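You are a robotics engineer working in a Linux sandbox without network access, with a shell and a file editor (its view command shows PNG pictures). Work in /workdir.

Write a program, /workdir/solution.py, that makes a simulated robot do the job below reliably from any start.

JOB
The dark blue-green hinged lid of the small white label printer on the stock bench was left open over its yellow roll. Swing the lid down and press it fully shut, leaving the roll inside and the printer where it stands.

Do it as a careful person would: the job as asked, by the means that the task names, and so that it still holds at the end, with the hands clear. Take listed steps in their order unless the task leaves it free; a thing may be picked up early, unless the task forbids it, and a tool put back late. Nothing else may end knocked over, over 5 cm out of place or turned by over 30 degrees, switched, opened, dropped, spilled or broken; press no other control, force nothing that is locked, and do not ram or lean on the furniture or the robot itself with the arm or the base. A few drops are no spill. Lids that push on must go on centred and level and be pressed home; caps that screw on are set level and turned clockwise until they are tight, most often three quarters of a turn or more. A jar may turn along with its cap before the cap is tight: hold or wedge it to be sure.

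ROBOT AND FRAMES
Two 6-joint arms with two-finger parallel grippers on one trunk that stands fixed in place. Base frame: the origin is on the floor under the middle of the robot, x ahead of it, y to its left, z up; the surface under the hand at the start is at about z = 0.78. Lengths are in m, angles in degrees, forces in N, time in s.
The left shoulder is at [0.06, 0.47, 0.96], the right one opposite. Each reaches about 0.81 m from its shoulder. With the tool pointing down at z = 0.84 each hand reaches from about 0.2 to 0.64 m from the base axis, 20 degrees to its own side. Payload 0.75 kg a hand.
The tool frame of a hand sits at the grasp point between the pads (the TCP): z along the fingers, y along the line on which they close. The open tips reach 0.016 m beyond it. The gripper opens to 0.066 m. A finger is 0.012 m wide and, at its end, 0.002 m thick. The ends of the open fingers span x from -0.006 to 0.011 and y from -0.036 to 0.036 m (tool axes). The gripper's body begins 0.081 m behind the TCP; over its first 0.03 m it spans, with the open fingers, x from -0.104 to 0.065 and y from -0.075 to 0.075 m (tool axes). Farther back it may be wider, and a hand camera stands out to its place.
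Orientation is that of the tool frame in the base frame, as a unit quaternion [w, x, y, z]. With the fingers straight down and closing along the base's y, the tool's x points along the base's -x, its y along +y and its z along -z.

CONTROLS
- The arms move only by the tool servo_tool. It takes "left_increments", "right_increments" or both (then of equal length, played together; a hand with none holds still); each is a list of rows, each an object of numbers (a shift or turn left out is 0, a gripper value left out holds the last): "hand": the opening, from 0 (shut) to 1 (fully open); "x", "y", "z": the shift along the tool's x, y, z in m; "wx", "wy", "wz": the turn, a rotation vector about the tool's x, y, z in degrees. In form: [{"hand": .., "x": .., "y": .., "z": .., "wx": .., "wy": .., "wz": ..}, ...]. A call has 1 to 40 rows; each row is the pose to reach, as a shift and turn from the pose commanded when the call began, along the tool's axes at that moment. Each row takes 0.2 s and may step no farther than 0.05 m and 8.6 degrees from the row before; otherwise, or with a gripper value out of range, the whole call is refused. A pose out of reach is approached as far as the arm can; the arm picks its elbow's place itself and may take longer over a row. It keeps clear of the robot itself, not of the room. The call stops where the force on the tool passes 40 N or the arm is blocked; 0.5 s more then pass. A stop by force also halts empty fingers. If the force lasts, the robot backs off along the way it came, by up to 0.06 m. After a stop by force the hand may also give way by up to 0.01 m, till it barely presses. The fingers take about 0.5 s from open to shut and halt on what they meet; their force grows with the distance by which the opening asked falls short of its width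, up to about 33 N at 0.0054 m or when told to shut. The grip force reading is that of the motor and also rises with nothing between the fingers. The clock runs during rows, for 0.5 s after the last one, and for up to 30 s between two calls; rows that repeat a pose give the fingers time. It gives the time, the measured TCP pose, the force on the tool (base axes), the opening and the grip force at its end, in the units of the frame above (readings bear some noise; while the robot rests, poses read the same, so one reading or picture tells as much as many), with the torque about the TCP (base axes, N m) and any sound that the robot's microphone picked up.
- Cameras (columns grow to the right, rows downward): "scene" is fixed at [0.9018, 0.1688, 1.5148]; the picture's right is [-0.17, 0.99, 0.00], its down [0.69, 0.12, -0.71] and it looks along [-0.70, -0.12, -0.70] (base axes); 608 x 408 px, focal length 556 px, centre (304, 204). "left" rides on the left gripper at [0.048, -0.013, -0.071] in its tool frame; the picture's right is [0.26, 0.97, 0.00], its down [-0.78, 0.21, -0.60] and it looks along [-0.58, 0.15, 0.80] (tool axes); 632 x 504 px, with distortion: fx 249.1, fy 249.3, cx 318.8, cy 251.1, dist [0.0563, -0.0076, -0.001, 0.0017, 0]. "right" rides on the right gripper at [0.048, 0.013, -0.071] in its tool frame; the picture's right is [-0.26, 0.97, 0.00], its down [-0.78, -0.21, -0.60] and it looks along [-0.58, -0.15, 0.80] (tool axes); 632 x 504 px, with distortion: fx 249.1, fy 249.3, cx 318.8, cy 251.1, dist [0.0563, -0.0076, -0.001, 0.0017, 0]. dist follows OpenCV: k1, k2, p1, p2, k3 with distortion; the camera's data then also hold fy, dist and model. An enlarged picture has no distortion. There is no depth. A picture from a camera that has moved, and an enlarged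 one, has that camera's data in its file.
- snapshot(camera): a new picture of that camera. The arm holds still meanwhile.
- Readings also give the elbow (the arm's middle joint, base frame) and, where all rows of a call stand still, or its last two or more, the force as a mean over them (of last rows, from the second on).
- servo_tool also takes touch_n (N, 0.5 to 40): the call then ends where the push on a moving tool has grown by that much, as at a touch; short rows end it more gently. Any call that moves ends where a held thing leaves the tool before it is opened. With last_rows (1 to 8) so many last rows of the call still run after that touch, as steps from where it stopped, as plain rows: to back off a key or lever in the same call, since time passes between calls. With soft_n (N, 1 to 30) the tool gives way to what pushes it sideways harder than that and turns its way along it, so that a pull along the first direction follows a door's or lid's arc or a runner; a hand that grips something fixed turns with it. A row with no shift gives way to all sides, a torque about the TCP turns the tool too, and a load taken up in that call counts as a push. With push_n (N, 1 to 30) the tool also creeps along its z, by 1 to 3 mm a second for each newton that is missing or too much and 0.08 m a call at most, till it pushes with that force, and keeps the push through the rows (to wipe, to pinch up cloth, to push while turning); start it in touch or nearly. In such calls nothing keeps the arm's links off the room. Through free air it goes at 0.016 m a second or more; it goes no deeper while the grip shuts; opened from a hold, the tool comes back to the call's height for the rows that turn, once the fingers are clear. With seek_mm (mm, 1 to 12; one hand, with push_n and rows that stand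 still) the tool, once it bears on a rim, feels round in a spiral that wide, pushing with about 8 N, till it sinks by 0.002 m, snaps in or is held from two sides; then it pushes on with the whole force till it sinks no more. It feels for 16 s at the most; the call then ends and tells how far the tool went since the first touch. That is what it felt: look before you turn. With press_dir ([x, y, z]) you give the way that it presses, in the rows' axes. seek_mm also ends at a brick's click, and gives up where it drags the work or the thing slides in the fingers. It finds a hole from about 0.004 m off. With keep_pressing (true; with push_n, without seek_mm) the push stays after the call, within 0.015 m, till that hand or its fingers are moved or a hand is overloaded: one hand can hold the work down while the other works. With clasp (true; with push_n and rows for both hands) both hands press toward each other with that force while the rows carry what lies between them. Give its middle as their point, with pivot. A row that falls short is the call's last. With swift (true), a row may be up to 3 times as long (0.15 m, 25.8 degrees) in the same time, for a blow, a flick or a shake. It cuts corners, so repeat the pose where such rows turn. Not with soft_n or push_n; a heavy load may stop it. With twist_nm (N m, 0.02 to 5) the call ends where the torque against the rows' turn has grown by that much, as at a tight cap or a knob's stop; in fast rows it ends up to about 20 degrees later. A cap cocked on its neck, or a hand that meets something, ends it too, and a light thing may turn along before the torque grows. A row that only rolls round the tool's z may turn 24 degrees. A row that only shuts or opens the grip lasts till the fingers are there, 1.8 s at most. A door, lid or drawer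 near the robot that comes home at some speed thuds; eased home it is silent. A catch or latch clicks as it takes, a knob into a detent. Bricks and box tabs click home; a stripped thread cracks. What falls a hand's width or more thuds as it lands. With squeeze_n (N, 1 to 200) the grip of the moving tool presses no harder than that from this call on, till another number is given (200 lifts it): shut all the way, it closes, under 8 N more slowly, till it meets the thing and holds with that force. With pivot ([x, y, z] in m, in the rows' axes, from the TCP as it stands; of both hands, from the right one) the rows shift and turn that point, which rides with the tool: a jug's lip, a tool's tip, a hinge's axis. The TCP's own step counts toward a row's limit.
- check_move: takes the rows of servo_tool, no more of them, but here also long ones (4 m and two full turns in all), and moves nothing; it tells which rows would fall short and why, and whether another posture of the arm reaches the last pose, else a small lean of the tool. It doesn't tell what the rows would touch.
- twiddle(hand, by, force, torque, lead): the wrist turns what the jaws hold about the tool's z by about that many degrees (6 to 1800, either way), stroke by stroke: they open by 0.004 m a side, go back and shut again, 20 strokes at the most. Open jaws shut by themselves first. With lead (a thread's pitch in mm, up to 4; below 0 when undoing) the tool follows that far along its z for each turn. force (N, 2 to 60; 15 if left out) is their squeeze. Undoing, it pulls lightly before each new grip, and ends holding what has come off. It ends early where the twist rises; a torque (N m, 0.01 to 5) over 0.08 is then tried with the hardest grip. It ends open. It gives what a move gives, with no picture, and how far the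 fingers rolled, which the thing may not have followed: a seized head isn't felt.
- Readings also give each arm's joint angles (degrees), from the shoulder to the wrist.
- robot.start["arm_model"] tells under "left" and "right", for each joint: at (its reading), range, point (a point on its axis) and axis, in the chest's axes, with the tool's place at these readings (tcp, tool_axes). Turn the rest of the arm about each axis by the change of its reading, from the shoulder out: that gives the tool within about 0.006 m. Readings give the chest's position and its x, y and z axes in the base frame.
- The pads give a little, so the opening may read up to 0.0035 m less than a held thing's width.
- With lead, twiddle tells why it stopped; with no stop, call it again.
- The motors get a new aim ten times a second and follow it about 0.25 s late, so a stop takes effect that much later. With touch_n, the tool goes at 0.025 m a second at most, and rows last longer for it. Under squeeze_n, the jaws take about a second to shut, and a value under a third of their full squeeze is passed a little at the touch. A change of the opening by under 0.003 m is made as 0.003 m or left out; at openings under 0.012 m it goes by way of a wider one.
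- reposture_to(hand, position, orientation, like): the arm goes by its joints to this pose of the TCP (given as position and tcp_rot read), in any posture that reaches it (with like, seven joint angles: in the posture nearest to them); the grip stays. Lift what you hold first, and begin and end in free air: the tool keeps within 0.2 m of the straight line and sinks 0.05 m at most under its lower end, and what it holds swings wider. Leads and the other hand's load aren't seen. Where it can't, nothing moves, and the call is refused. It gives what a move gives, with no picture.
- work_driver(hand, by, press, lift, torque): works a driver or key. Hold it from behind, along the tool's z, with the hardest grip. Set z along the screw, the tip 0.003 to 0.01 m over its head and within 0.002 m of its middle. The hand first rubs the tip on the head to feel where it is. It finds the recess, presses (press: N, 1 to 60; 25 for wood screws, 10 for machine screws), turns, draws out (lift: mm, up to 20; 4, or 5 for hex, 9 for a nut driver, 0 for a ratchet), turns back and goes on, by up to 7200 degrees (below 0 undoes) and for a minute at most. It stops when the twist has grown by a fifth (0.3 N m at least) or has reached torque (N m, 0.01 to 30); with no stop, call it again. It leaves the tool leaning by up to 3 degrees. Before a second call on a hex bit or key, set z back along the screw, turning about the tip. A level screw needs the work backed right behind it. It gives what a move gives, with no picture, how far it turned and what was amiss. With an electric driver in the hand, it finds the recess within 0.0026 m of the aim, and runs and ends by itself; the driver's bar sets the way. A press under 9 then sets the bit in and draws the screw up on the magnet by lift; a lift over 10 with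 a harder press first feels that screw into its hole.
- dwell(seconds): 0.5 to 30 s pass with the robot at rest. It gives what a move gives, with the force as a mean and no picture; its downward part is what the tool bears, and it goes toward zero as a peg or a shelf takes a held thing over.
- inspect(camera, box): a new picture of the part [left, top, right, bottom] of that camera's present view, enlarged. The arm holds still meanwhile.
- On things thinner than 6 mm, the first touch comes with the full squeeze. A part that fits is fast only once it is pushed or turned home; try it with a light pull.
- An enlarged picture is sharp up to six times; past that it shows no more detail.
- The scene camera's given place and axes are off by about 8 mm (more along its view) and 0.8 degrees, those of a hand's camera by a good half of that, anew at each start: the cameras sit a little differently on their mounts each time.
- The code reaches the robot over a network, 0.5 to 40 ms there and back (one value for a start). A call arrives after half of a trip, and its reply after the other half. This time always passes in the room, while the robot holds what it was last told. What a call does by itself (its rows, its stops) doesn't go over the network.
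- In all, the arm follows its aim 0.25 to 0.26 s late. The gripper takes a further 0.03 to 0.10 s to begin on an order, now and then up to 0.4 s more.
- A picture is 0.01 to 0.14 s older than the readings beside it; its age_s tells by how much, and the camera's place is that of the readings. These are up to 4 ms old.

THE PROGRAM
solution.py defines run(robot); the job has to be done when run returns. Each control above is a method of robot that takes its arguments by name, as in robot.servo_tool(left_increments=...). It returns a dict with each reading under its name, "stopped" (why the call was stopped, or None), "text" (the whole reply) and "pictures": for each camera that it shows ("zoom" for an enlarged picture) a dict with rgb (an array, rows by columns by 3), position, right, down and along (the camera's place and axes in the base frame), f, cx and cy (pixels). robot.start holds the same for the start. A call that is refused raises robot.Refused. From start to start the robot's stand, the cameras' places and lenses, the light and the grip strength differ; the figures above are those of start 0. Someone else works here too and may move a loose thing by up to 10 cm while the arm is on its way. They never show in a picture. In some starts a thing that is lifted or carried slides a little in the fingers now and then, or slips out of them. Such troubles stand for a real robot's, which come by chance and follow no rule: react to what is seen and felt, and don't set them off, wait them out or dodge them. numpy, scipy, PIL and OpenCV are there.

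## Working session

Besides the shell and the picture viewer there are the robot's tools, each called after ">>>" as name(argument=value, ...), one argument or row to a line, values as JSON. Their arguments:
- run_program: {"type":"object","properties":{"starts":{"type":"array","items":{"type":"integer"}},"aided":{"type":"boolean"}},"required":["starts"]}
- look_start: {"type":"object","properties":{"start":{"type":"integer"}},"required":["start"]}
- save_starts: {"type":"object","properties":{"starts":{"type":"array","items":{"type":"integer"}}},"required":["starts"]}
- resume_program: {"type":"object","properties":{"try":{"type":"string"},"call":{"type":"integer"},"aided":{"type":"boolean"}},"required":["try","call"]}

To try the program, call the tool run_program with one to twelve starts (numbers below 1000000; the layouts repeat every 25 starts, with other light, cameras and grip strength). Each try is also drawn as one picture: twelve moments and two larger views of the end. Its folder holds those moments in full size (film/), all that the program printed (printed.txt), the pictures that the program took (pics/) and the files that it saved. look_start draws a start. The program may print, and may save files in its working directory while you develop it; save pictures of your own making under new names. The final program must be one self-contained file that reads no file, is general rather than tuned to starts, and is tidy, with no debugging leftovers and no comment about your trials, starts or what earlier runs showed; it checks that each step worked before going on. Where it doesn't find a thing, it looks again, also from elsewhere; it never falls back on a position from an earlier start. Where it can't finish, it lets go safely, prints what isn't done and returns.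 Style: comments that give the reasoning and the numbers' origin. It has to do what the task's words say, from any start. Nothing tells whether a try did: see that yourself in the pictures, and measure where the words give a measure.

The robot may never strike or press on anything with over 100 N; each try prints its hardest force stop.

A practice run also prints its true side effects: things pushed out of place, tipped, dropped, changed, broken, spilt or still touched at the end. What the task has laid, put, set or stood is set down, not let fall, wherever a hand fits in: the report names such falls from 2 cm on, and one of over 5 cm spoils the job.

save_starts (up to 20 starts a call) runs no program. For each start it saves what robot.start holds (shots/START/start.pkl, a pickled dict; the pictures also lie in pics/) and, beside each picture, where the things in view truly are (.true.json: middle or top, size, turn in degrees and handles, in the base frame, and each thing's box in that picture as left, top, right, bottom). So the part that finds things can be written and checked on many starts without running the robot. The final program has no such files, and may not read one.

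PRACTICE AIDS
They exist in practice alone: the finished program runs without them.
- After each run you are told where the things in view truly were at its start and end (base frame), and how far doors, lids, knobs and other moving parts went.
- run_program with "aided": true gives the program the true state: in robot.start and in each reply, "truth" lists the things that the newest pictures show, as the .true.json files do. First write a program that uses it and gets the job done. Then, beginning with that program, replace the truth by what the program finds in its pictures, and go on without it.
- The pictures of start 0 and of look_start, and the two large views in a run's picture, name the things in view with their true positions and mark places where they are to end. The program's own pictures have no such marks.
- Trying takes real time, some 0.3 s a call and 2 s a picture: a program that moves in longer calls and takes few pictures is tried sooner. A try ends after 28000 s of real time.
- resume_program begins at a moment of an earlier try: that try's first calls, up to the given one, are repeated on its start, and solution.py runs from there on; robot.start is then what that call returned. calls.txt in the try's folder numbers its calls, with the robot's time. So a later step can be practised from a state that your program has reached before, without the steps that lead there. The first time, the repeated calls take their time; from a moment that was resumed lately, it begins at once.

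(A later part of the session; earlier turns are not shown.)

>>> run_program(
  starts=[40401,51502,62603,73704,84805,195906,207007,318108,429209,640310,751411,862512],
)

```text
start 40401: the program ran to its end; ended at 34 s after 31 calls; force stops 0; side effects: none; picture: runs/015_start40401/film.png
truly, at the start (base frame, m): printer lid middle [0.522, 0.05, 0.906], turned to 100.1 degrees (shut 0.0, open 105.0); surface spray trigger middle [0.498, 0.26, 1.005], turned to -0.0 degrees (shut 0.0, open 20.0); printer power switch middle [0.339, 0.072, 0.856], slid to 0.014 (shut 0.0, open 0.014); print key middle [0.339, 0.02, 0.851], slid to -0.0 (shut 0.0, open 0.004); label printer middle [0.388, 0.05, 0.815], turned -90.0 degrees; label roll middle [0.433, 0.05, 0.826], turned 0.0 degrees; surface spray middle [0.535, 0.26, 0.915], turned 0.0 degrees; label printer cord middle [0.506, 0.137, 0.796]; label printer plug middle [0.59, 0.18, 0.801], turned -91.0 degrees; sponge middle [0.53, -0.115, 0.796]; kitchen scale tare button middle [0.499, -0.315, 0.799], slid to -0.0 (shut 0.0, open 0.002)
truly, at the end (base frame, m): printer lid middle [0.434, 0.05, 0.872], turned to -0.0 degrees (shut 0.0, open 105.0); surface spray trigger middle [0.498, 0.26, 1.005], turned to -0.0 degrees (shut 0.0, open 20.0); printer power switch middle [0.339, 0.072, 0.856], slid to 0.014 (shut 0.0, open 0.014); print key middle [0.339, 0.02, 0.852], slid to -0.0 (shut 0.0, open 0.004); surface spray middle [0.535, 0.26, 0.915], turned 0.0 degrees; label printer middle [0.388, 0.05, 0.815], turned -90.0 degrees; kitchen scale tare button middle [0.499, -0.315, 0.799], slid to -0.0 (shut 0.0, open 0.002); label printer cord middle [0.506, 0.137, 0.796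]; sponge middle [0.53, -0.115, 0.796]; label printer plug middle [0.59, 0.18, 0.801], turned -91.0 degrees; soft roll pack middle [0.515, -0.425, 0.794], turned -82.0 degrees; kitchen scale middle [0.585, -0.26, 0.789], turned -90.0 degrees
truly, parts that move: printer lid turns from 0 (shut) to 105 (open) degrees: 100.1 at the start, -0 to 100.1 on the way, -0 at the end; surface spray trigger turns from 0 (shut) to 20 (open) degrees: -0 at the start, -0 to -0 on the way, -0 at the end; printer power switch slides from 0 (shut) to 14 (open) mm: 14 at the start, 14 to 14 on the way, 14 at the end; print key slides from 0 (shut) to 4 (open) mm: -0 at the start, -0 to -0 on the way, -0 at the end; kitchen scale tare button slides from 0 (shut) to 2 (open) mm: -0 at the start, -0 to -0 on the way, -0 at the end
The lid stands at 99.9 degrees.
The lid stands at 13.5 degrees.
The lid stands at 0.6 degrees.
The lid is shut and its catch clicked.

start 51502: the program ran to its end; ended at 32 s after 30 calls; force stops 0; side effects: none; picture: runs/015_start51502/film.png
truly, at the start (base frame, m): printer lid middle [0.572, 0.05, 0.906], turned to 100.1 degrees (shut 0.0, open 105.0); print key middle [0.389, 0.02, 0.851], slid to -0.0 (shut 0.0, open 0.004); printer power switch middle [0.389, 0.072, 0.856], slid to 0.014 (shut 0.0, open 0.014); surface spray trigger middle [0.548, 0.26, 1.005], turned to -0.0 degrees (shut 0.0, open 20.0); label printer middle [0.438, 0.05, 0.815], turned -90.0 degrees; label roll middle [0.483, 0.05, 0.826], turned 0.0 degrees; sponge middle [0.58, -0.115, 0.796]; surface spray middle [0.585, 0.26, 0.915], turned 0.0 degrees; label printer cord middle [0.556, 0.137, 0.796]; kitchen scale tare button middle [0.549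, -0.315, 0.799], slid to -0.0 (shut 0.0, open 0.002)
truly, at the end (base frame, m): printer lid middle [0.484, 0.05, 0.872], turned to -0.0 degrees (shut 0.0, open 105.0); surface spray trigger middle [0.548, 0.26, 1.005], turned to -0.0 degrees (shut 0.0, open 20.0); printer power switch middle [0.389, 0.072, 0.856], slid to 0.014 (shut 0.0, open 0.014); print key middle [0.389, 0.02, 0.852], slid to -0.0 (shut 0.0, open 0.004); label printer middle [0.438, 0.05, 0.815], turned -90.0 degrees; surface spray middle [0.585, 0.26, 0.915], turned 0.0 degrees; kitchen scale tare button middle [0.549, -0.315, 0.799], slid to -0.0 (shut 0.0, open 0.002); label printer cord middle [0.556, 0.137, 0.796]; sponge middle [0.58, -0.115, 0.796]
truly, parts that move: printer lid turns from 0 (shut) to 105 (open) degrees: 100.1 at the start, -0 to 100.1 on the way, -0 at the end; print key slides from 0 (shut) to 4 (open) mm: -0 at the start, -0 to -0 on the way, -0 at the end; printer power switch slides from 0 (shut) to 14 (open) mm: 14 at the start, 14 to 14 on the way, 14 at the end; surface spray trigger turns from 0 (shut) to 20 (open) degrees: -0 at the start, -0 to -0 on the way, -0 at the end; kitchen scale tare button slides from 0 (shut) to 2 (open) mm: -0 at the start, -0 to -0 on the way, -0 at the end; top drawer slides from 0 (shut) to 475 (open) mm: 0 at the start, 0 to 0 on the way, 0 at the end; second drawer slides from 0 (shut) to 475 (open) mm: 0 at the start, 0 to 0 on the way, 0 at the end
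The lid stands at 100.0 degrees.
The lid stands at 6.4 degrees.
The lid stands at 0.2 degrees.
The lid is shut and its catch clicked.

start 62603: the program ran to its end; ended at 31 s after 29 calls; force stops 0; side effects: none; picture: runs/015_start62603/film.png
truly, at the start (base frame, m): printer lid middle [0.572, 0.1, 0.906], turned to 100.1 degrees (shut 0.0, open 105.0); surface spray trigger middle [0.548, 0.31, 1.005], turned to -0.0 degrees (shut 0.0, open 20.0); printer power switch middle [0.389, 0.122, 0.856], slid to 0.014 (shut 0.0, open 0.014); print key middle [0.389, 0.07, 0.851], slid to -0.0 (shut 0.0, open 0.004); label printer middle [0.438, 0.1, 0.815], turned -90.0 degrees; label roll middle [0.483, 0.1, 0.826], turned 0.0 degrees; surface spray middle [0.585, 0.31, 0.915], turned 0.0 degrees; label printer cord middle [0.556, 0.187, 0.796]; sponge middle [0.58, -0.065, 0.796]; label printer plug middle [0.64, 0.23, 0.801], turned -91.0 degrees; kitchen scale tare button middle [0.549, -0.265, 0.799], slid to -0.0 (shut 0.0, open 0.002)
truly, at the end (base frame, m): printer lid middle [0.484, 0.1, 0.872], turned to -0.0 degrees (shut 0.0, open 105.0); printer power switch middle [0.389, 0.122, 0.856], slid to 0.014 (shut 0.0, open 0.014); surface spray trigger middle [0.548, 0.31, 1.005], turned to -0.0 degrees (shut 0.0, open 20.0); print key middle [0.389, 0.07, 0.852], slid to -0.0 (shut 0.0, open 0.004); label printer middle [0.438, 0.1, 0.815], turned -90.0 degrees; surface spray middle [0.585, 0.31, 0.915], turned 0.0 degrees; kitchen scale tare button middle [0.549, -0.265, 0.799], slid to -0.0 (shut 0.0, open 0.002); label printer cord middle [0.556, 0.187, 0.796]
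truly, parts that move: printer lid turns from 0 (shut) to 105 (open) degrees: 100.1 at the start, -0 to 100.1 on the way, -0 at the end; surface spray trigger turns from 0 (shut) to 20 (open) degrees: -0 at the start, -0 to -0 on the way, -0 at the end; printer power switch slides from 0 (shut) to 14 (open) mm: 14 at the start, 14 to 14 on the way, 14 at the end; print key slides from 0 (shut) to 4 (open) mm: -0 at the start, -0 to -0 on the way, -0 at the end; kitchen scale tare button slides from 0 (shut) to 2 (open) mm: -0 at the start, -0 to -0 on the way, -0 at the end; top drawer slides from 0 (shut) to 475 (open) mm: 0 at the start, 0 to 0 on the way, 0 at the end; second drawer slides from 0 (shut) to 475 (open) mm: 0 at the start, 0 to 0 on the way, 0 at the end
The lid stands at 100.2 degrees.
The lid stands at 8.7 degrees.
The lid stands at -1.1 degrees.
The lid is shut and its catch clicked.

start 73704: the program ran to its end; ended at 32 s after 28 calls; force stops 0; side effects: none; picture: runs/015_start73704/film.png
truly, at the start (base frame, m): printer lid middle [0.522, 0.05, 0.906], turned to 100.1 degrees (shut 0.0, open 105.0); printer power switch middle [0.339, 0.072, 0.856], slid to 0.014 (shut 0.0, open 0.014); print key middle [0.339, 0.02, 0.851], slid to -0.0 (shut 0.0, open 0.004); surface spray trigger middle [0.498, 0.26, 1.005], turned to -0.0 degrees (shut 0.0, open 20.0); label printer middle [0.388, 0.05, 0.815], turned -90.0 degrees; label roll middle [0.433, 0.05, 0.826], turned 0.0 degrees; surface spray middle [0.535, 0.26, 0.915], turned 0.0 degrees; label printer cord middle [0.506, 0.137, 0.796]; sponge middle [0.53, -0.115, 0.796]; label printer plug middle [0.59, 0.18, 0.801], turned -91.0 degrees; kitchen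 scale tare button middle [0.499, -0.315, 0.799], slid to -0.0 (shut 0.0, open 0.002)
truly, at the end (base frame, m): printer lid middle [0.434, 0.05, 0.872], turned to -0.0 degrees (shut 0.0, open 105.0); surface spray trigger middle [0.498, 0.26, 1.005], turned to -0.0 degrees (shut 0.0, open 20.0); printer power switch middle [0.339, 0.072, 0.856], slid to 0.014 (shut 0.0, open 0.014); print key middle [0.339, 0.02, 0.852], slid to -0.0 (shut 0.0, open 0.004); surface spray middle [0.535, 0.26, 0.915], turned 0.0 degrees; label printer middle [0.388, 0.05, 0.815], turned -90.0 degrees; kitchen scale tare button middle [0.499, -0.315, 0.799], slid to -0.0 (shut 0.0, open 0.002); label printer cord middle [0.506, 0.137, 0.796]; sponge middle [0.53, -0.115, 0.796]; label printer plug middle [0.59, 0.18, 0.801], turned -91.0 degrees; kitchen scale middle [0.585, -0.26, 0.789], turned -90.0 degrees; soft roll pack middle [0.515, -0.425, 0.794], turned -82.0 degrees
truly, parts that move: printer lid turns from 0 (shut) to 105 (open) degrees: 100.1 at the start, -0 to 100.1 on the way, -0 at the end; printer power switch slides from 0 (shut) to 14 (open) mm: 14 at the start, 14 to 14 on the way, 14 at the end; print key slides from 0 (shut) to 4 (open) mm: -0 at the start, -0 to -0 on the way, -0 at the end; surface spray trigger turns from 0 (shut) to 20 (open) degrees: -0 at the start, -0 to -0 on the way, -0 at the end; kitchen scale tare button slides from 0 (shut) to 2 (open) mm: -0 at the start, -0 to -0 on the way, -0 at the end; top drawer slides from 0 (shut) to 475 (open) mm: 0 at the start, 0 to 0 on the way, 0 at the end
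The lid stands at 99.5 degrees.
The lid stands at 9.0 degrees.
The lid stands at 0.2 degrees.
The lid is shut and its catch clicked.

start 84805: the program ran to its end; ended at 32 s after 27 calls; force stops 0; side effects: none; picture: runs/015_start84805/film.png
truly, at the start (base frame, m): printer lid middle [0.572, 0.05, 0.906], turned to 100.1 degrees (shut 0.0, open 105.0); printer power switch middle [0.389, 0.072, 0.856], slid to 0.014 (shut 0.0, open 0.014); print key middle [0.389, 0.02, 0.851], slid to -0.0 (shut 0.0, open 0.004); surface spray trigger middle [0.548, 0.26, 1.005], turned to -0.0 degrees (shut 0.0, open 20.0); label printer middle [0.438, 0.05, 0.815], turned -90.0 degrees; label roll middle [0.483, 0.05, 0.826], turned 0.0 degrees; surface spray middle [0.585, 0.26, 0.915], turned 0.0 degrees; label printer cord middle [0.556, 0.137, 0.796]; sponge middle [0.58, -0.115, 0.796]
truly, at the end (base frame, m): printer lid middle [0.484, 0.05, 0.872], turned to -0.0 degrees (shut 0.0, open 105.0); surface spray trigger middle [0.548, 0.26, 1.005], turned to -0.0 degrees (shut 0.0, open 20.0); printer power switch middle [0.389, 0.072, 0.856], slid to 0.014 (shut 0.0, open 0.014); print key middle [0.389, 0.02, 0.852], slid to -0.0 (shut 0.0, open 0.004); label printer middle [0.438, 0.05, 0.815], turned -90.0 degrees; surface spray middle [0.585, 0.26, 0.915], turned 0.0 degrees; label printer cord middle [0.556, 0.137, 0.796]; kitchen scale tare button middle [0.549, -0.315, 0.799], slid to -0.0 (shut 0.0, open 0.002); sponge middle [0.58, -0.115, 0.796]
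truly, parts that move: printer lid turns from 0 (shut) to 105 (open) degrees: 100.1 at the start, -0 to 100.1 on the way, -0 at the end; printer power switch slides from 0 (shut) to 14 (open) mm: 14 at the start, 14 to 14 on the way, 14 at the end; print key slides from 0 (shut) to 4 (open) mm: -0 at the start, -0 to -0 on the way, -0 at the end; surface spray trigger turns from 0 (shut) to 20 (open) degrees: -0 at the start, -0 to -0 on the way, -0 at the end; kitchen scale tare button slides from 0 (shut) to 2 (open) mm: -0 at the start, -0 to -0 on the way, -0 at the end; top drawer slides from 0 (shut) to 475 (open) mm: 0 at the start, 0 to 0 on the way, 0 at the end; second drawer slides from 0 (shut) to 475 (open) mm: 0 at the start, 0 to 0 on the way, 0 at the end
The lid stands at 99.6 degrees.
The lid stands at 3.0 degrees.
The lid stands at 0.4 degrees.
The lid is shut and its catch clicked.

start 195906: the program ran to its end; ended at 32 s after 29 calls; force stops 0; side effects: none; picture: runs/015_start195906/film.png
truly, at the start (base frame, m): printer lid middle [0.572, 0.1, 0.906], turned to 100.1 degrees (shut 0.0, open 105.0); print key middle [0.389, 0.07, 0.851], slid to -0.0 (shut 0.0, open 0.004); printer power switch middle [0.389, 0.122, 0.856], slid to 0.014 (shut 0.0, open 0.014); surface spray trigger middle [0.548, 0.31, 1.005], turned to -0.0 degrees (shut 0.0, open 20.0); label printer middle [0.438, 0.1, 0.815], turned -90.0 degrees; label roll middle [0.483, 0.1, 0.826], turned 0.0 degrees; sponge middle [0.58, -0.065, 0.796]; surface spray middle [0.585, 0.31, 0.915], turned 0.0 degrees; label printer cord middle [0.556, 0.187, 0.796]; kitchen scale tare button middle [0.549, -0.265, 0.799], slid to -0.0 (shut 0.0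, open 0.002)
truly, at the end (base frame, m): printer lid middle [0.484, 0.1, 0.872], turned to -0.0 degrees (shut 0.0, open 105.0); printer power switch middle [0.389, 0.122, 0.856], slid to 0.014 (shut 0.0, open 0.014); surface spray trigger middle [0.548, 0.31, 1.005], turned to -0.0 degrees (shut 0.0, open 20.0); print key middle [0.389, 0.07, 0.852], slid to -0.0 (shut 0.0, open 0.004); label printer middle [0.438, 0.1, 0.815], turned -90.0 degrees; surface spray middle [0.585, 0.31, 0.915], turned 0.0 degrees; kitchen scale tare button middle [0.549, -0.265, 0.799], slid to -0.0 (shut 0.0, open 0.002); label printer cord middle [0.556, 0.187, 0.796]
truly, parts that move: printer lid turns from 0 (shut) to 105 (open) degrees: 100.1 at the start, -0 to 100.1 on the way, -0 at the end; print key slides from 0 (shut) to 4 (open) mm: -0 at the start, -0 to -0 on the way, -0 at the end; printer power switch slides from 0 (shut) to 14 (open) mm: 14 at the start, 14 to 14 on the way, 14 at the end; surface spray trigger turns from 0 (shut) to 20 (open) degrees: -0 at the start, -0 to -0 on the way, -0 at the end; kitchen scale tare button slides from 0 (shut) to 2 (open) mm: -0 at the start, -0 to -0 on the way, -0 at the end; top drawer slides from 0 (shut) to 475 (open) mm: 0 at the start, 0 to 0 on the way, 0 at the end; second drawer slides from 0 (shut) to 475 (open) mm: 0 at the start, 0 to 0 on the way, 0 at the end
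The lid stands at 99.3 degrees.
The lid stands at 8.7 degrees.
The lid stands at 0.0 degrees.
The lid is shut and its catch clicked.

start 207007: the program ran to its end; ended at 33 s after 29 calls; force stops 0; side effects: none; picture: runs/015_start207007/film.png
truly, at the start (base frame, m): printer lid middle [0.522, 0.05, 0.906], turned to 100.1 degrees (shut 0.0, open 105.0); surface spray trigger middle [0.498, 0.26, 1.005], turned to -0.0 degrees (shut 0.0, open 20.0); print key middle [0.339, 0.02, 0.851], slid to -0.0 (shut 0.0, open 0.004); printer power switch middle [0.339, 0.072, 0.856], slid to 0.014 (shut 0.0, open 0.014); label printer middle [0.388, 0.05, 0.815], turned -90.0 degrees; label roll middle [0.433, 0.05, 0.826], turned 0.0 degrees; surface spray middle [0.535, 0.26, 0.915], turned 0.0 degrees; sponge middle [0.53, -0.115, 0.796]; label printer cord middle [0.506, 0.137, 0.796]; label printer plug middle [0.59, 0.18, 0.801], turned -91.0 degrees; kitchen scale middle [0.585, -0.26, 0.789], turned -90.0 degrees
truly, at the end (base frame, m): printer lid middle [0.434, 0.05, 0.872], turned to -0.0 degrees (shut 0.0, open 105.0); surface spray trigger middle [0.498, 0.26, 1.005], turned to -0.0 degrees (shut 0.0, open 20.0); printer power switch middle [0.339, 0.072, 0.856], slid to 0.014 (shut 0.0, open 0.014); print key middle [0.339, 0.02, 0.852], slid to -0.0 (shut 0.0, open 0.004); label printer middle [0.388, 0.05, 0.815], turned -90.0 degrees; surface spray middle [0.535, 0.26, 0.915], turned 0.0 degrees; kitchen scale tare button middle [0.499, -0.315, 0.799], slid to -0.0 (shut 0.0, open 0.002); label printer cord middle [0.506, 0.137, 0.796]; sponge middle [0.53, -0.115, 0.796]; label printer plug middle [0.59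, 0.18, 0.801], turned -91.0 degrees; kitchen scale middle [0.585, -0.26, 0.789], turned -90.0 degrees; soft roll pack middle [0.515, -0.425, 0.794], turned -82.0 degrees
truly, parts that move: printer lid turns from 0 (shut) to 105 (open) degrees: 100.1 at the start, -0 to 100.1 on the way, -0 at the end; surface spray trigger turns from 0 (shut) to 20 (open) degrees: -0 at the start, -0 to -0 on the way, -0 at the end; print key slides from 0 (shut) to 4 (open) mm: -0 at the start, -0 to -0 on the way, -0 at the end; printer power switch slides from 0 (shut) to 14 (open) mm: 14 at the start, 14 to 14 on the way, 14 at the end; kitchen scale tare button slides from 0 (shut) to 2 (open) mm: -0 at the start, -0 to -0 on the way, -0 at the end
The lid stands at 100.3 degrees.
The lid stands at 8.7 degrees.
The lid stands at 0.8 degrees.
The lid is shut and its catch clicked.

start 318108: the program ran to its end; ended at 32 s after 29 calls; force stops 0; side effects: none; picture: runs/015_start318108/film.png
truly, at the start (base frame, m): printer lid middle [0.572, 0.05, 0.906], turned to 100.1 degrees (shut 0.0, open 105.0); print key middle [0.389, 0.02, 0.851], slid to -0.0 (shut 0.0, open 0.004); printer power switch middle [0.389, 0.072, 0.856], slid to 0.014 (shut 0.0, open 0.014); label printer middle [0.438, 0.05, 0.815], turned -90.0 degrees; surface spray trigger middle [0.548, 0.26, 1.005], turned to -0.0 degrees (shut 0.0, open 20.0); label roll middle [0.483, 0.05, 0.826], turned 0.0 degrees; sponge middle [0.58, -0.115, 0.796]; surface spray middle [0.585, 0.26, 0.915], turned 0.0 degrees; label printer cord middle [0.556, 0.137, 0.796]
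truly, at the end (base frame, m): printer lid middle [0.484, 0.05, 0.872], turned to -0.0 degrees (shut 0.0, open 105.0); surface spray trigger middle [0.548, 0.26, 1.005], turned to -0.0 degrees (shut 0.0, open 20.0); printer power switch middle [0.389, 0.072, 0.856], slid to 0.014 (shut 0.0, open 0.014); print key middle [0.389, 0.02, 0.852], slid to -0.0 (shut 0.0, open 0.004); label printer middle [0.438, 0.05, 0.815], turned -90.0 degrees; surface spray middle [0.585, 0.26, 0.915], turned 0.0 degrees; label printer cord middle [0.556, 0.137, 0.796]; kitchen scale tare button middle [0.549, -0.315, 0.799], slid to -0.0 (shut 0.0, open 0.002); sponge middle [0.58, -0.115, 0.796]
truly, parts that move: printer lid turns from 0 (shut) to 105 (open) degrees: 100.1 at the start, -0 to 100.1 on the way, -0 at the end; print key slides from 0 (shut) to 4 (open) mm: -0 at the start, -0 to -0 on the way, -0 at the end; printer power switch slides from 0 (shut) to 14 (open) mm: 14 at the start, 14 to 14 on the way, 14 at the end; surface spray trigger turns from 0 (shut) to 20 (open) degrees: -0 at the start, -0 to -0 on the way, -0 at the end; kitchen scale tare button slides from 0 (shut) to 2 (open) mm: -0 at the start, -0 to -0 on the way, -0 at the end; top drawer slides from 0 (shut) to 475 (open) mm: 0 at the start, 0 to 0 on the way, 0 at the end; second drawer slides from 0 (shut) to 475 (open) mm: 0 at the start, 0 to 0 on the way, 0 at the end
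The lid stands at 100.2 degrees.
The lid stands at 7.4 degrees.
The lid stands at 0.5 degrees.
The lid is shut and its catch clicked.

start 429209: the program ran to its end; ended at 36 s after 33 calls; force stops 0; side effects: none; picture: runs/015_start429209/film.png
truly, at the start (base frame, m): printer lid middle [0.572, 0.1, 0.906], turned to 100.1 degrees (shut 0.0, open 105.0); surface spray trigger middle [0.548, 0.31, 1.005], turned to -0.0 degrees (shut 0.0, open 20.0); print key middle [0.389, 0.07, 0.851], slid to -0.0 (shut 0.0, open 0.004); printer power switch middle [0.389, 0.122, 0.856], slid to 0.014 (shut 0.0, open 0.014); surface spray middle [0.585, 0.31, 0.915], turned 0.0 degrees; label printer middle [0.438, 0.1, 0.815], turned -90.0 degrees; label roll middle [0.483, 0.1, 0.826], turned 0.0 degrees; label printer cord middle [0.556, 0.187, 0.796]; sponge middle [0.58, -0.065, 0.796]; kitchen scale tare button middle [0.549, -0.265, 0.799], slid to -0.0 (shut 0.0, open 0.002); label printer plug middle [0.64, 0.23, 0.801], turned -91.0 degrees
truly, at the end (base frame, m): printer lid middle [0.484, 0.1, 0.872], turned to -0.0 degrees (shut 0.0, open 105.0); printer power switch middle [0.389, 0.122, 0.856], slid to 0.014 (shut 0.0, open 0.014); print key middle [0.389, 0.07, 0.852], slid to -0.0 (shut 0.0, open 0.004); surface spray trigger middle [0.548, 0.31, 1.005], turned to -0.0 degrees (shut 0.0, open 20.0); label printer middle [0.438, 0.1, 0.815], turned -90.0 degrees; surface spray middle [0.585, 0.31, 0.915], turned 0.0 degrees; kitchen scale tare button middle [0.549, -0.265, 0.799], slid to -0.0 (shut 0.0, open 0.002); label printer cord middle [0.556, 0.187, 0.796]
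truly, parts that move: printer lid turns from 0 (shut) to 105 (open) degrees: 100.1 at the start, 0 to 100.1 on the way, -0 at the end; surface spray trigger turns from 0 (shut) to 20 (open) degrees: -0 at the start, -0 to -0 on the way, -0 at the end; print key slides from 0 (shut) to 4 (open) mm: -0 at the start, -0 to -0 on the way, -0 at the end; printer power switch slides from 0 (shut) to 14 (open) mm: 14 at the start, 14 to 14 on the way, 14 at the end; kitchen scale tare button slides from 0 (shut) to 2 (open) mm: -0 at the start, -0 to -0 on the way, -0 at the end; top drawer slides from 0 (shut) to 475 (open) mm: 0 at the start, 0 to 0 on the way, 0 at the end; second drawer slides from 0 (shut) to 475 (open) mm: 0 at the start, 0 to 0 on the way, 0 at the end
The lid stands at 100.2 degrees.
The lid stands at 9.4 degrees.
The lid stands at 0.4 degrees.
The lid is shut and its catch clicked.

start 640310: the program ran to its end; ended at 34 s after 31 calls; force stops 0; side effects: none; picture: runs/015_start640310/film.png
truly, at the start (base frame, m): printer lid middle [0.522, 0.05, 0.906], turned to 100.1 degrees (shut 0.0, open 105.0); surface spray trigger middle [0.498, 0.26, 1.005], turned to -0.0 degrees (shut 0.0, open 20.0); printer power switch middle [0.339, 0.072, 0.856], slid to 0.014 (shut 0.0, open 0.014); print key middle [0.339, 0.02, 0.851], slid to -0.0 (shut 0.0, open 0.004); label printer middle [0.388, 0.05, 0.815], turned -90.0 degrees; label roll middle [0.433, 0.05, 0.826], turned 0.0 degrees; surface spray middle [0.535, 0.26, 0.915], turned 0.0 degrees; label printer cord middle [0.506, 0.137, 0.796]; sponge middle [0.53, -0.115, 0.796]; label printer plug middle [0.59, 0.18, 0.801], turned -91.0 degrees; kitchen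 scale tare button middle [0.499, -0.315, 0.799], slid to -0.0 (shut 0.0, open 0.002); kitchen scale middle [0.585, -0.26, 0.789], turned -90.0 degrees
truly, at the end (base frame, m): printer lid middle [0.434, 0.05, 0.872], turned to -0.0 degrees (shut 0.0, open 105.0); surface spray trigger middle [0.498, 0.26, 1.005], turned to -0.0 degrees (shut 0.0, open 20.0); printer power switch middle [0.339, 0.072, 0.856], slid to 0.014 (shut 0.0, open 0.014); print key middle [0.339, 0.02, 0.852], slid to -0.0 (shut 0.0, open 0.004); surface spray middle [0.535, 0.26, 0.915], turned 0.0 degrees; label printer middle [0.388, 0.05, 0.815], turned -90.0 degrees; kitchen scale tare button middle [0.499, -0.315, 0.799], slid to -0.0 (shut 0.0, open 0.002); label printer cord middle [0.506, 0.137, 0.796]; sponge middle [0.53, -0.115, 0.796]; label printer plug middle [0.59, 0.18, 0.801], turned -91.0 degrees; soft roll pack middle [0.515, -0.425, 0.794], turned -82.0 degrees; kitchen scale middle [0.585, -0.26, 0.789], turned -90.0 degrees
truly, parts that move: printer lid turns from 0 (shut) to 105 (open) degrees: 100.1 at the start, -0 to 100.1 on the way, -0 at the end; surface spray trigger turns from 0 (shut) to 20 (open) degrees: -0 at the start, -0 to -0 on the way, -0 at the end; printer power switch slides from 0 (shut) to 14 (open) mm: 14 at the start, 14 to 14 on the way, 14 at the end; print key slides from 0 (shut) to 4 (open) mm: -0 at the start, -0 to -0 on the way, -0 at the end; kitchen scale tare button slides from 0 (shut) to 2 (open) mm: -0 at the start, -0 to -0 on the way, -0 at the end
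The lid stands at 100.3 degrees.
The lid stands at 9.2 degrees.
The lid stands at 0.3 degrees.
The lid is shut and its catch clicked.

start 751411: the program ran to its end; ended at 34 s after 31 calls; force stops 0; side effects: none; picture: runs/015_start751411/film.png
truly, at the start (base frame, m): printer lid middle [0.572, 0.05, 0.906], turned to 100.1 degrees (shut 0.0, open 105.0); print key middle [0.389, 0.02, 0.851], slid to -0.0 (shut 0.0, open 0.004); surface spray trigger middle [0.548, 0.26, 1.005], turned to -0.0 degrees (shut 0.0, open 20.0); printer power switch middle [0.389, 0.072, 0.856], slid to 0.014 (shut 0.0, open 0.014); label printer middle [0.438, 0.05, 0.815], turned -90.0 degrees; label roll middle [0.483, 0.05, 0.826], turned 0.0 degrees; surface spray middle [0.585, 0.26, 0.915], turned 0.0 degrees; label printer cord middle [0.556, 0.137, 0.796]; sponge middle [0.58, -0.115, 0.796]; kitchen scale tare button middle [0.549, -0.315, 0.799], slid to -0.0 (shut 0.0, open 0.002)
truly, at the end (base frame, m): printer lid middle [0.484, 0.05, 0.872], turned to -0.0 degrees (shut 0.0, open 105.0); surface spray trigger middle [0.548, 0.26, 1.005], turned to -0.0 degrees (shut 0.0, open 20.0); printer power switch middle [0.389, 0.072, 0.856], slid to 0.014 (shut 0.0, open 0.014); print key middle [0.389, 0.02, 0.851], slid to -0.0 (shut 0.0, open 0.004); label printer middle [0.438, 0.05, 0.815], turned -90.0 degrees; surface spray middle [0.585, 0.26, 0.915], turned 0.0 degrees; label printer cord middle [0.556, 0.137, 0.796]; kitchen scale tare button middle [0.549, -0.315, 0.799], slid to -0.0 (shut 0.0, open 0.002); sponge middle [0.58, -0.115, 0.796]
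truly, parts that move: printer lid turns from 0 (shut) to 105 (open) degrees: 100.1 at the start, -0 to 100.1 on the way, -0 at the end; print key slides from 0 (shut) to 4 (open) mm: -0 at the start, -0 to -0 on the way, -0 at the end; surface spray trigger turns from 0 (shut) to 20 (open) degrees: -0 at the start, -0 to -0 on the way, -0 at the end; printer power switch slides from 0 (shut) to 14 (open) mm: 14 at the start, 14 to 14 on the way, 14 at the end; kitchen scale tare button slides from 0 (shut) to 2 (open) mm: -0 at the start, -0 to -0 on the way, -0 at the end; top drawer slides from 0 (shut) to 475 (open) mm: 0 at the start, 0 to 0 on the way, 0 at the end; second drawer slides from 0 (shut) to 475 (open) mm: 0 at the start, 0 to 0 on the way, 0 at the end
The lid stands at 100.2 degrees.
The lid stands at 7.6 degrees.
The lid stands at 0.6 degrees.
The lid is shut and its catch clicked.

start 862512: the program ran to its end; ended at 33 s after 29 calls; force stops 0; side effects: none; picture: runs/015_start862512/film.png
truly, at the start (base frame, m): printer lid middle [0.572, 0.1, 0.906], turned to 100.1 degrees (shut 0.0, open 105.0); print key middle [0.389, 0.07, 0.851], slid to -0.0 (shut 0.0, open 0.004); surface spray trigger middle [0.548, 0.31, 1.005], turned to -0.0 degrees (shut 0.0, open 20.0); printer power switch middle [0.389, 0.122, 0.856], slid to 0.014 (shut 0.0, open 0.014); label printer middle [0.438, 0.1, 0.815], turned -90.0 degrees; label roll middle [0.483, 0.1, 0.826], turned 0.0 degrees; sponge middle [0.58, -0.065, 0.796]; surface spray middle [0.585, 0.31, 0.915], turned 0.0 degrees; kitchen scale tare button middle [0.549, -0.265, 0.799], slid to -0.0 (shut 0.0, open 0.002); label printer cord middle [0.556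, 0.187, 0.796]
truly, at the end (base frame, m): printer lid middle [0.484, 0.1, 0.872], turned to -0.0 degrees (shut 0.0, open 105.0); printer power switch middle [0.389, 0.122, 0.856], slid to 0.014 (shut 0.0, open 0.014); surface spray trigger middle [0.548, 0.31, 1.005], turned to -0.0 degrees (shut 0.0, open 20.0); print key middle [0.389, 0.07, 0.852], slid to -0.0 (shut 0.0, open 0.004); label printer middle [0.438, 0.1, 0.815], turned -90.0 degrees; surface spray middle [0.585, 0.31, 0.915], turned 0.0 degrees; kitchen scale tare button middle [0.549, -0.265, 0.799], slid to -0.0 (shut 0.0, open 0.002); label printer cord middle [0.556, 0.187, 0.796]
truly, parts that move: printer lid turns from 0 (shut) to 105 (open) degrees: 100.1 at the start, -0 to 100.1 on the way, -0 at the end; print key slides from 0 (shut) to 4 (open) mm: -0 at the start, -0 to -0 on the way, -0 at the end; surface spray trigger turns from 0 (shut) to 20 (open) degrees: -0 at the start, -0 to -0 on the way, -0 at the end; printer power switch slides from 0 (shut) to 14 (open) mm: 14 at the start, 14 to 14 on the way, 14 at the end; kitchen scale tare button slides from 0 (shut) to 2 (open) mm: -0 at the start, -0 to -0 on the way, -0 at the end; top drawer slides from 0 (shut) to 475 (open) mm: 0 at the start, 0 to 0 on the way, 0 at the end; second drawer slides from 0 (shut) to 475 (open) mm: 0 at the start, 0 to 0 on the way, 0 at the end
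The lid stands at 99.8 degrees.
The lid stands at 5.1 degrees.
The lid stands at 0.3 degrees.
The lid is shut and its catch clicked.
```

```bash
cd /workdir && cmp solution.py runs/015_start862512/solution.py && cmp solution.py runs/013_start3120/solution.py && echo "solution.py is the file of both final batches"; grep -l "catch clicked" runs/013_*/printed.txt runs/015_*/printed.txt | wc -l
```

```text
solution.py is the file of both final batches
24
```

View /workdir/runs/015_start862512/film.png

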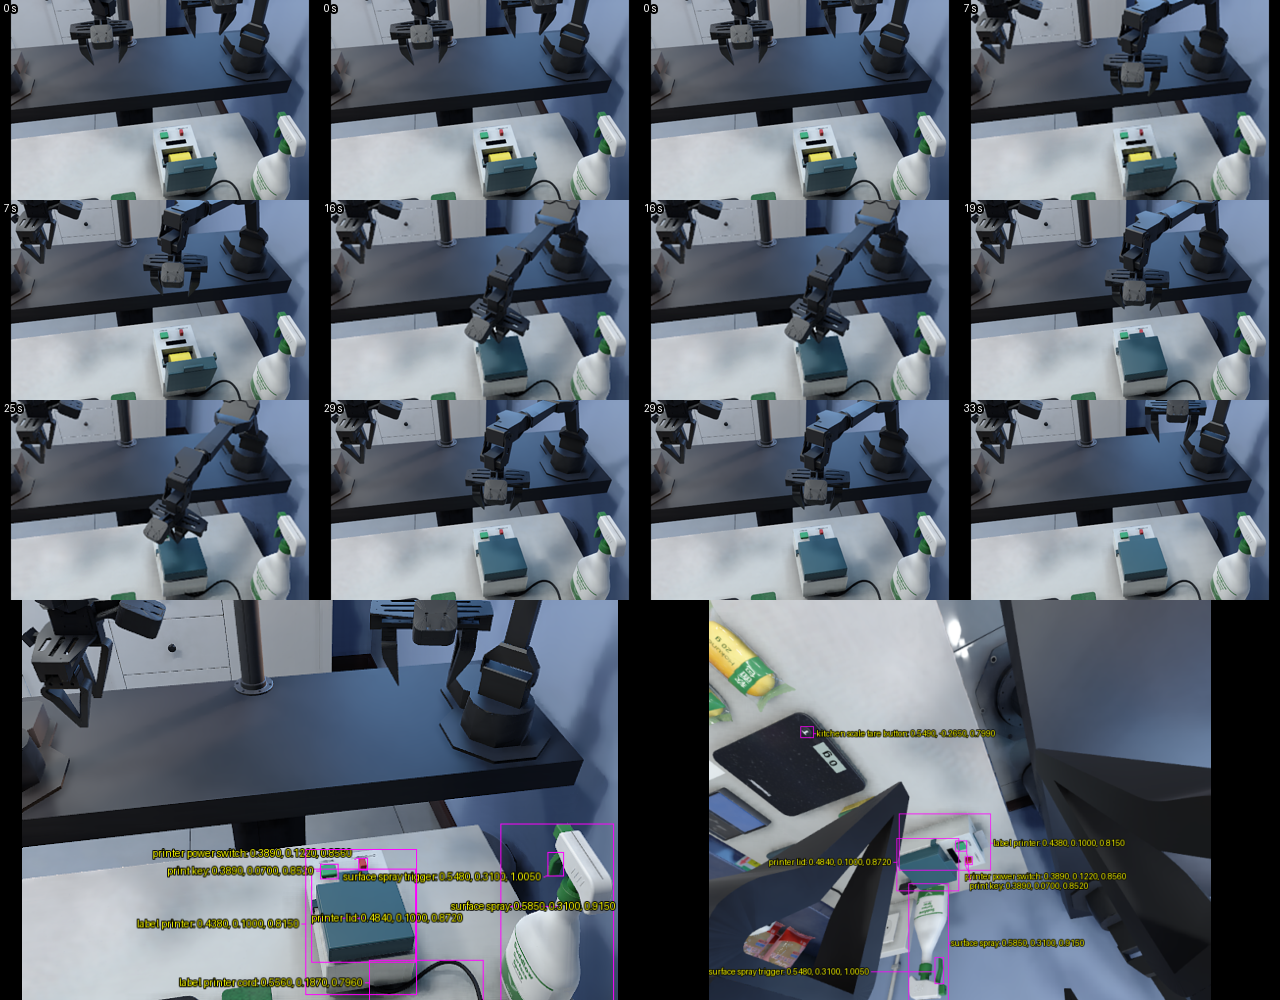

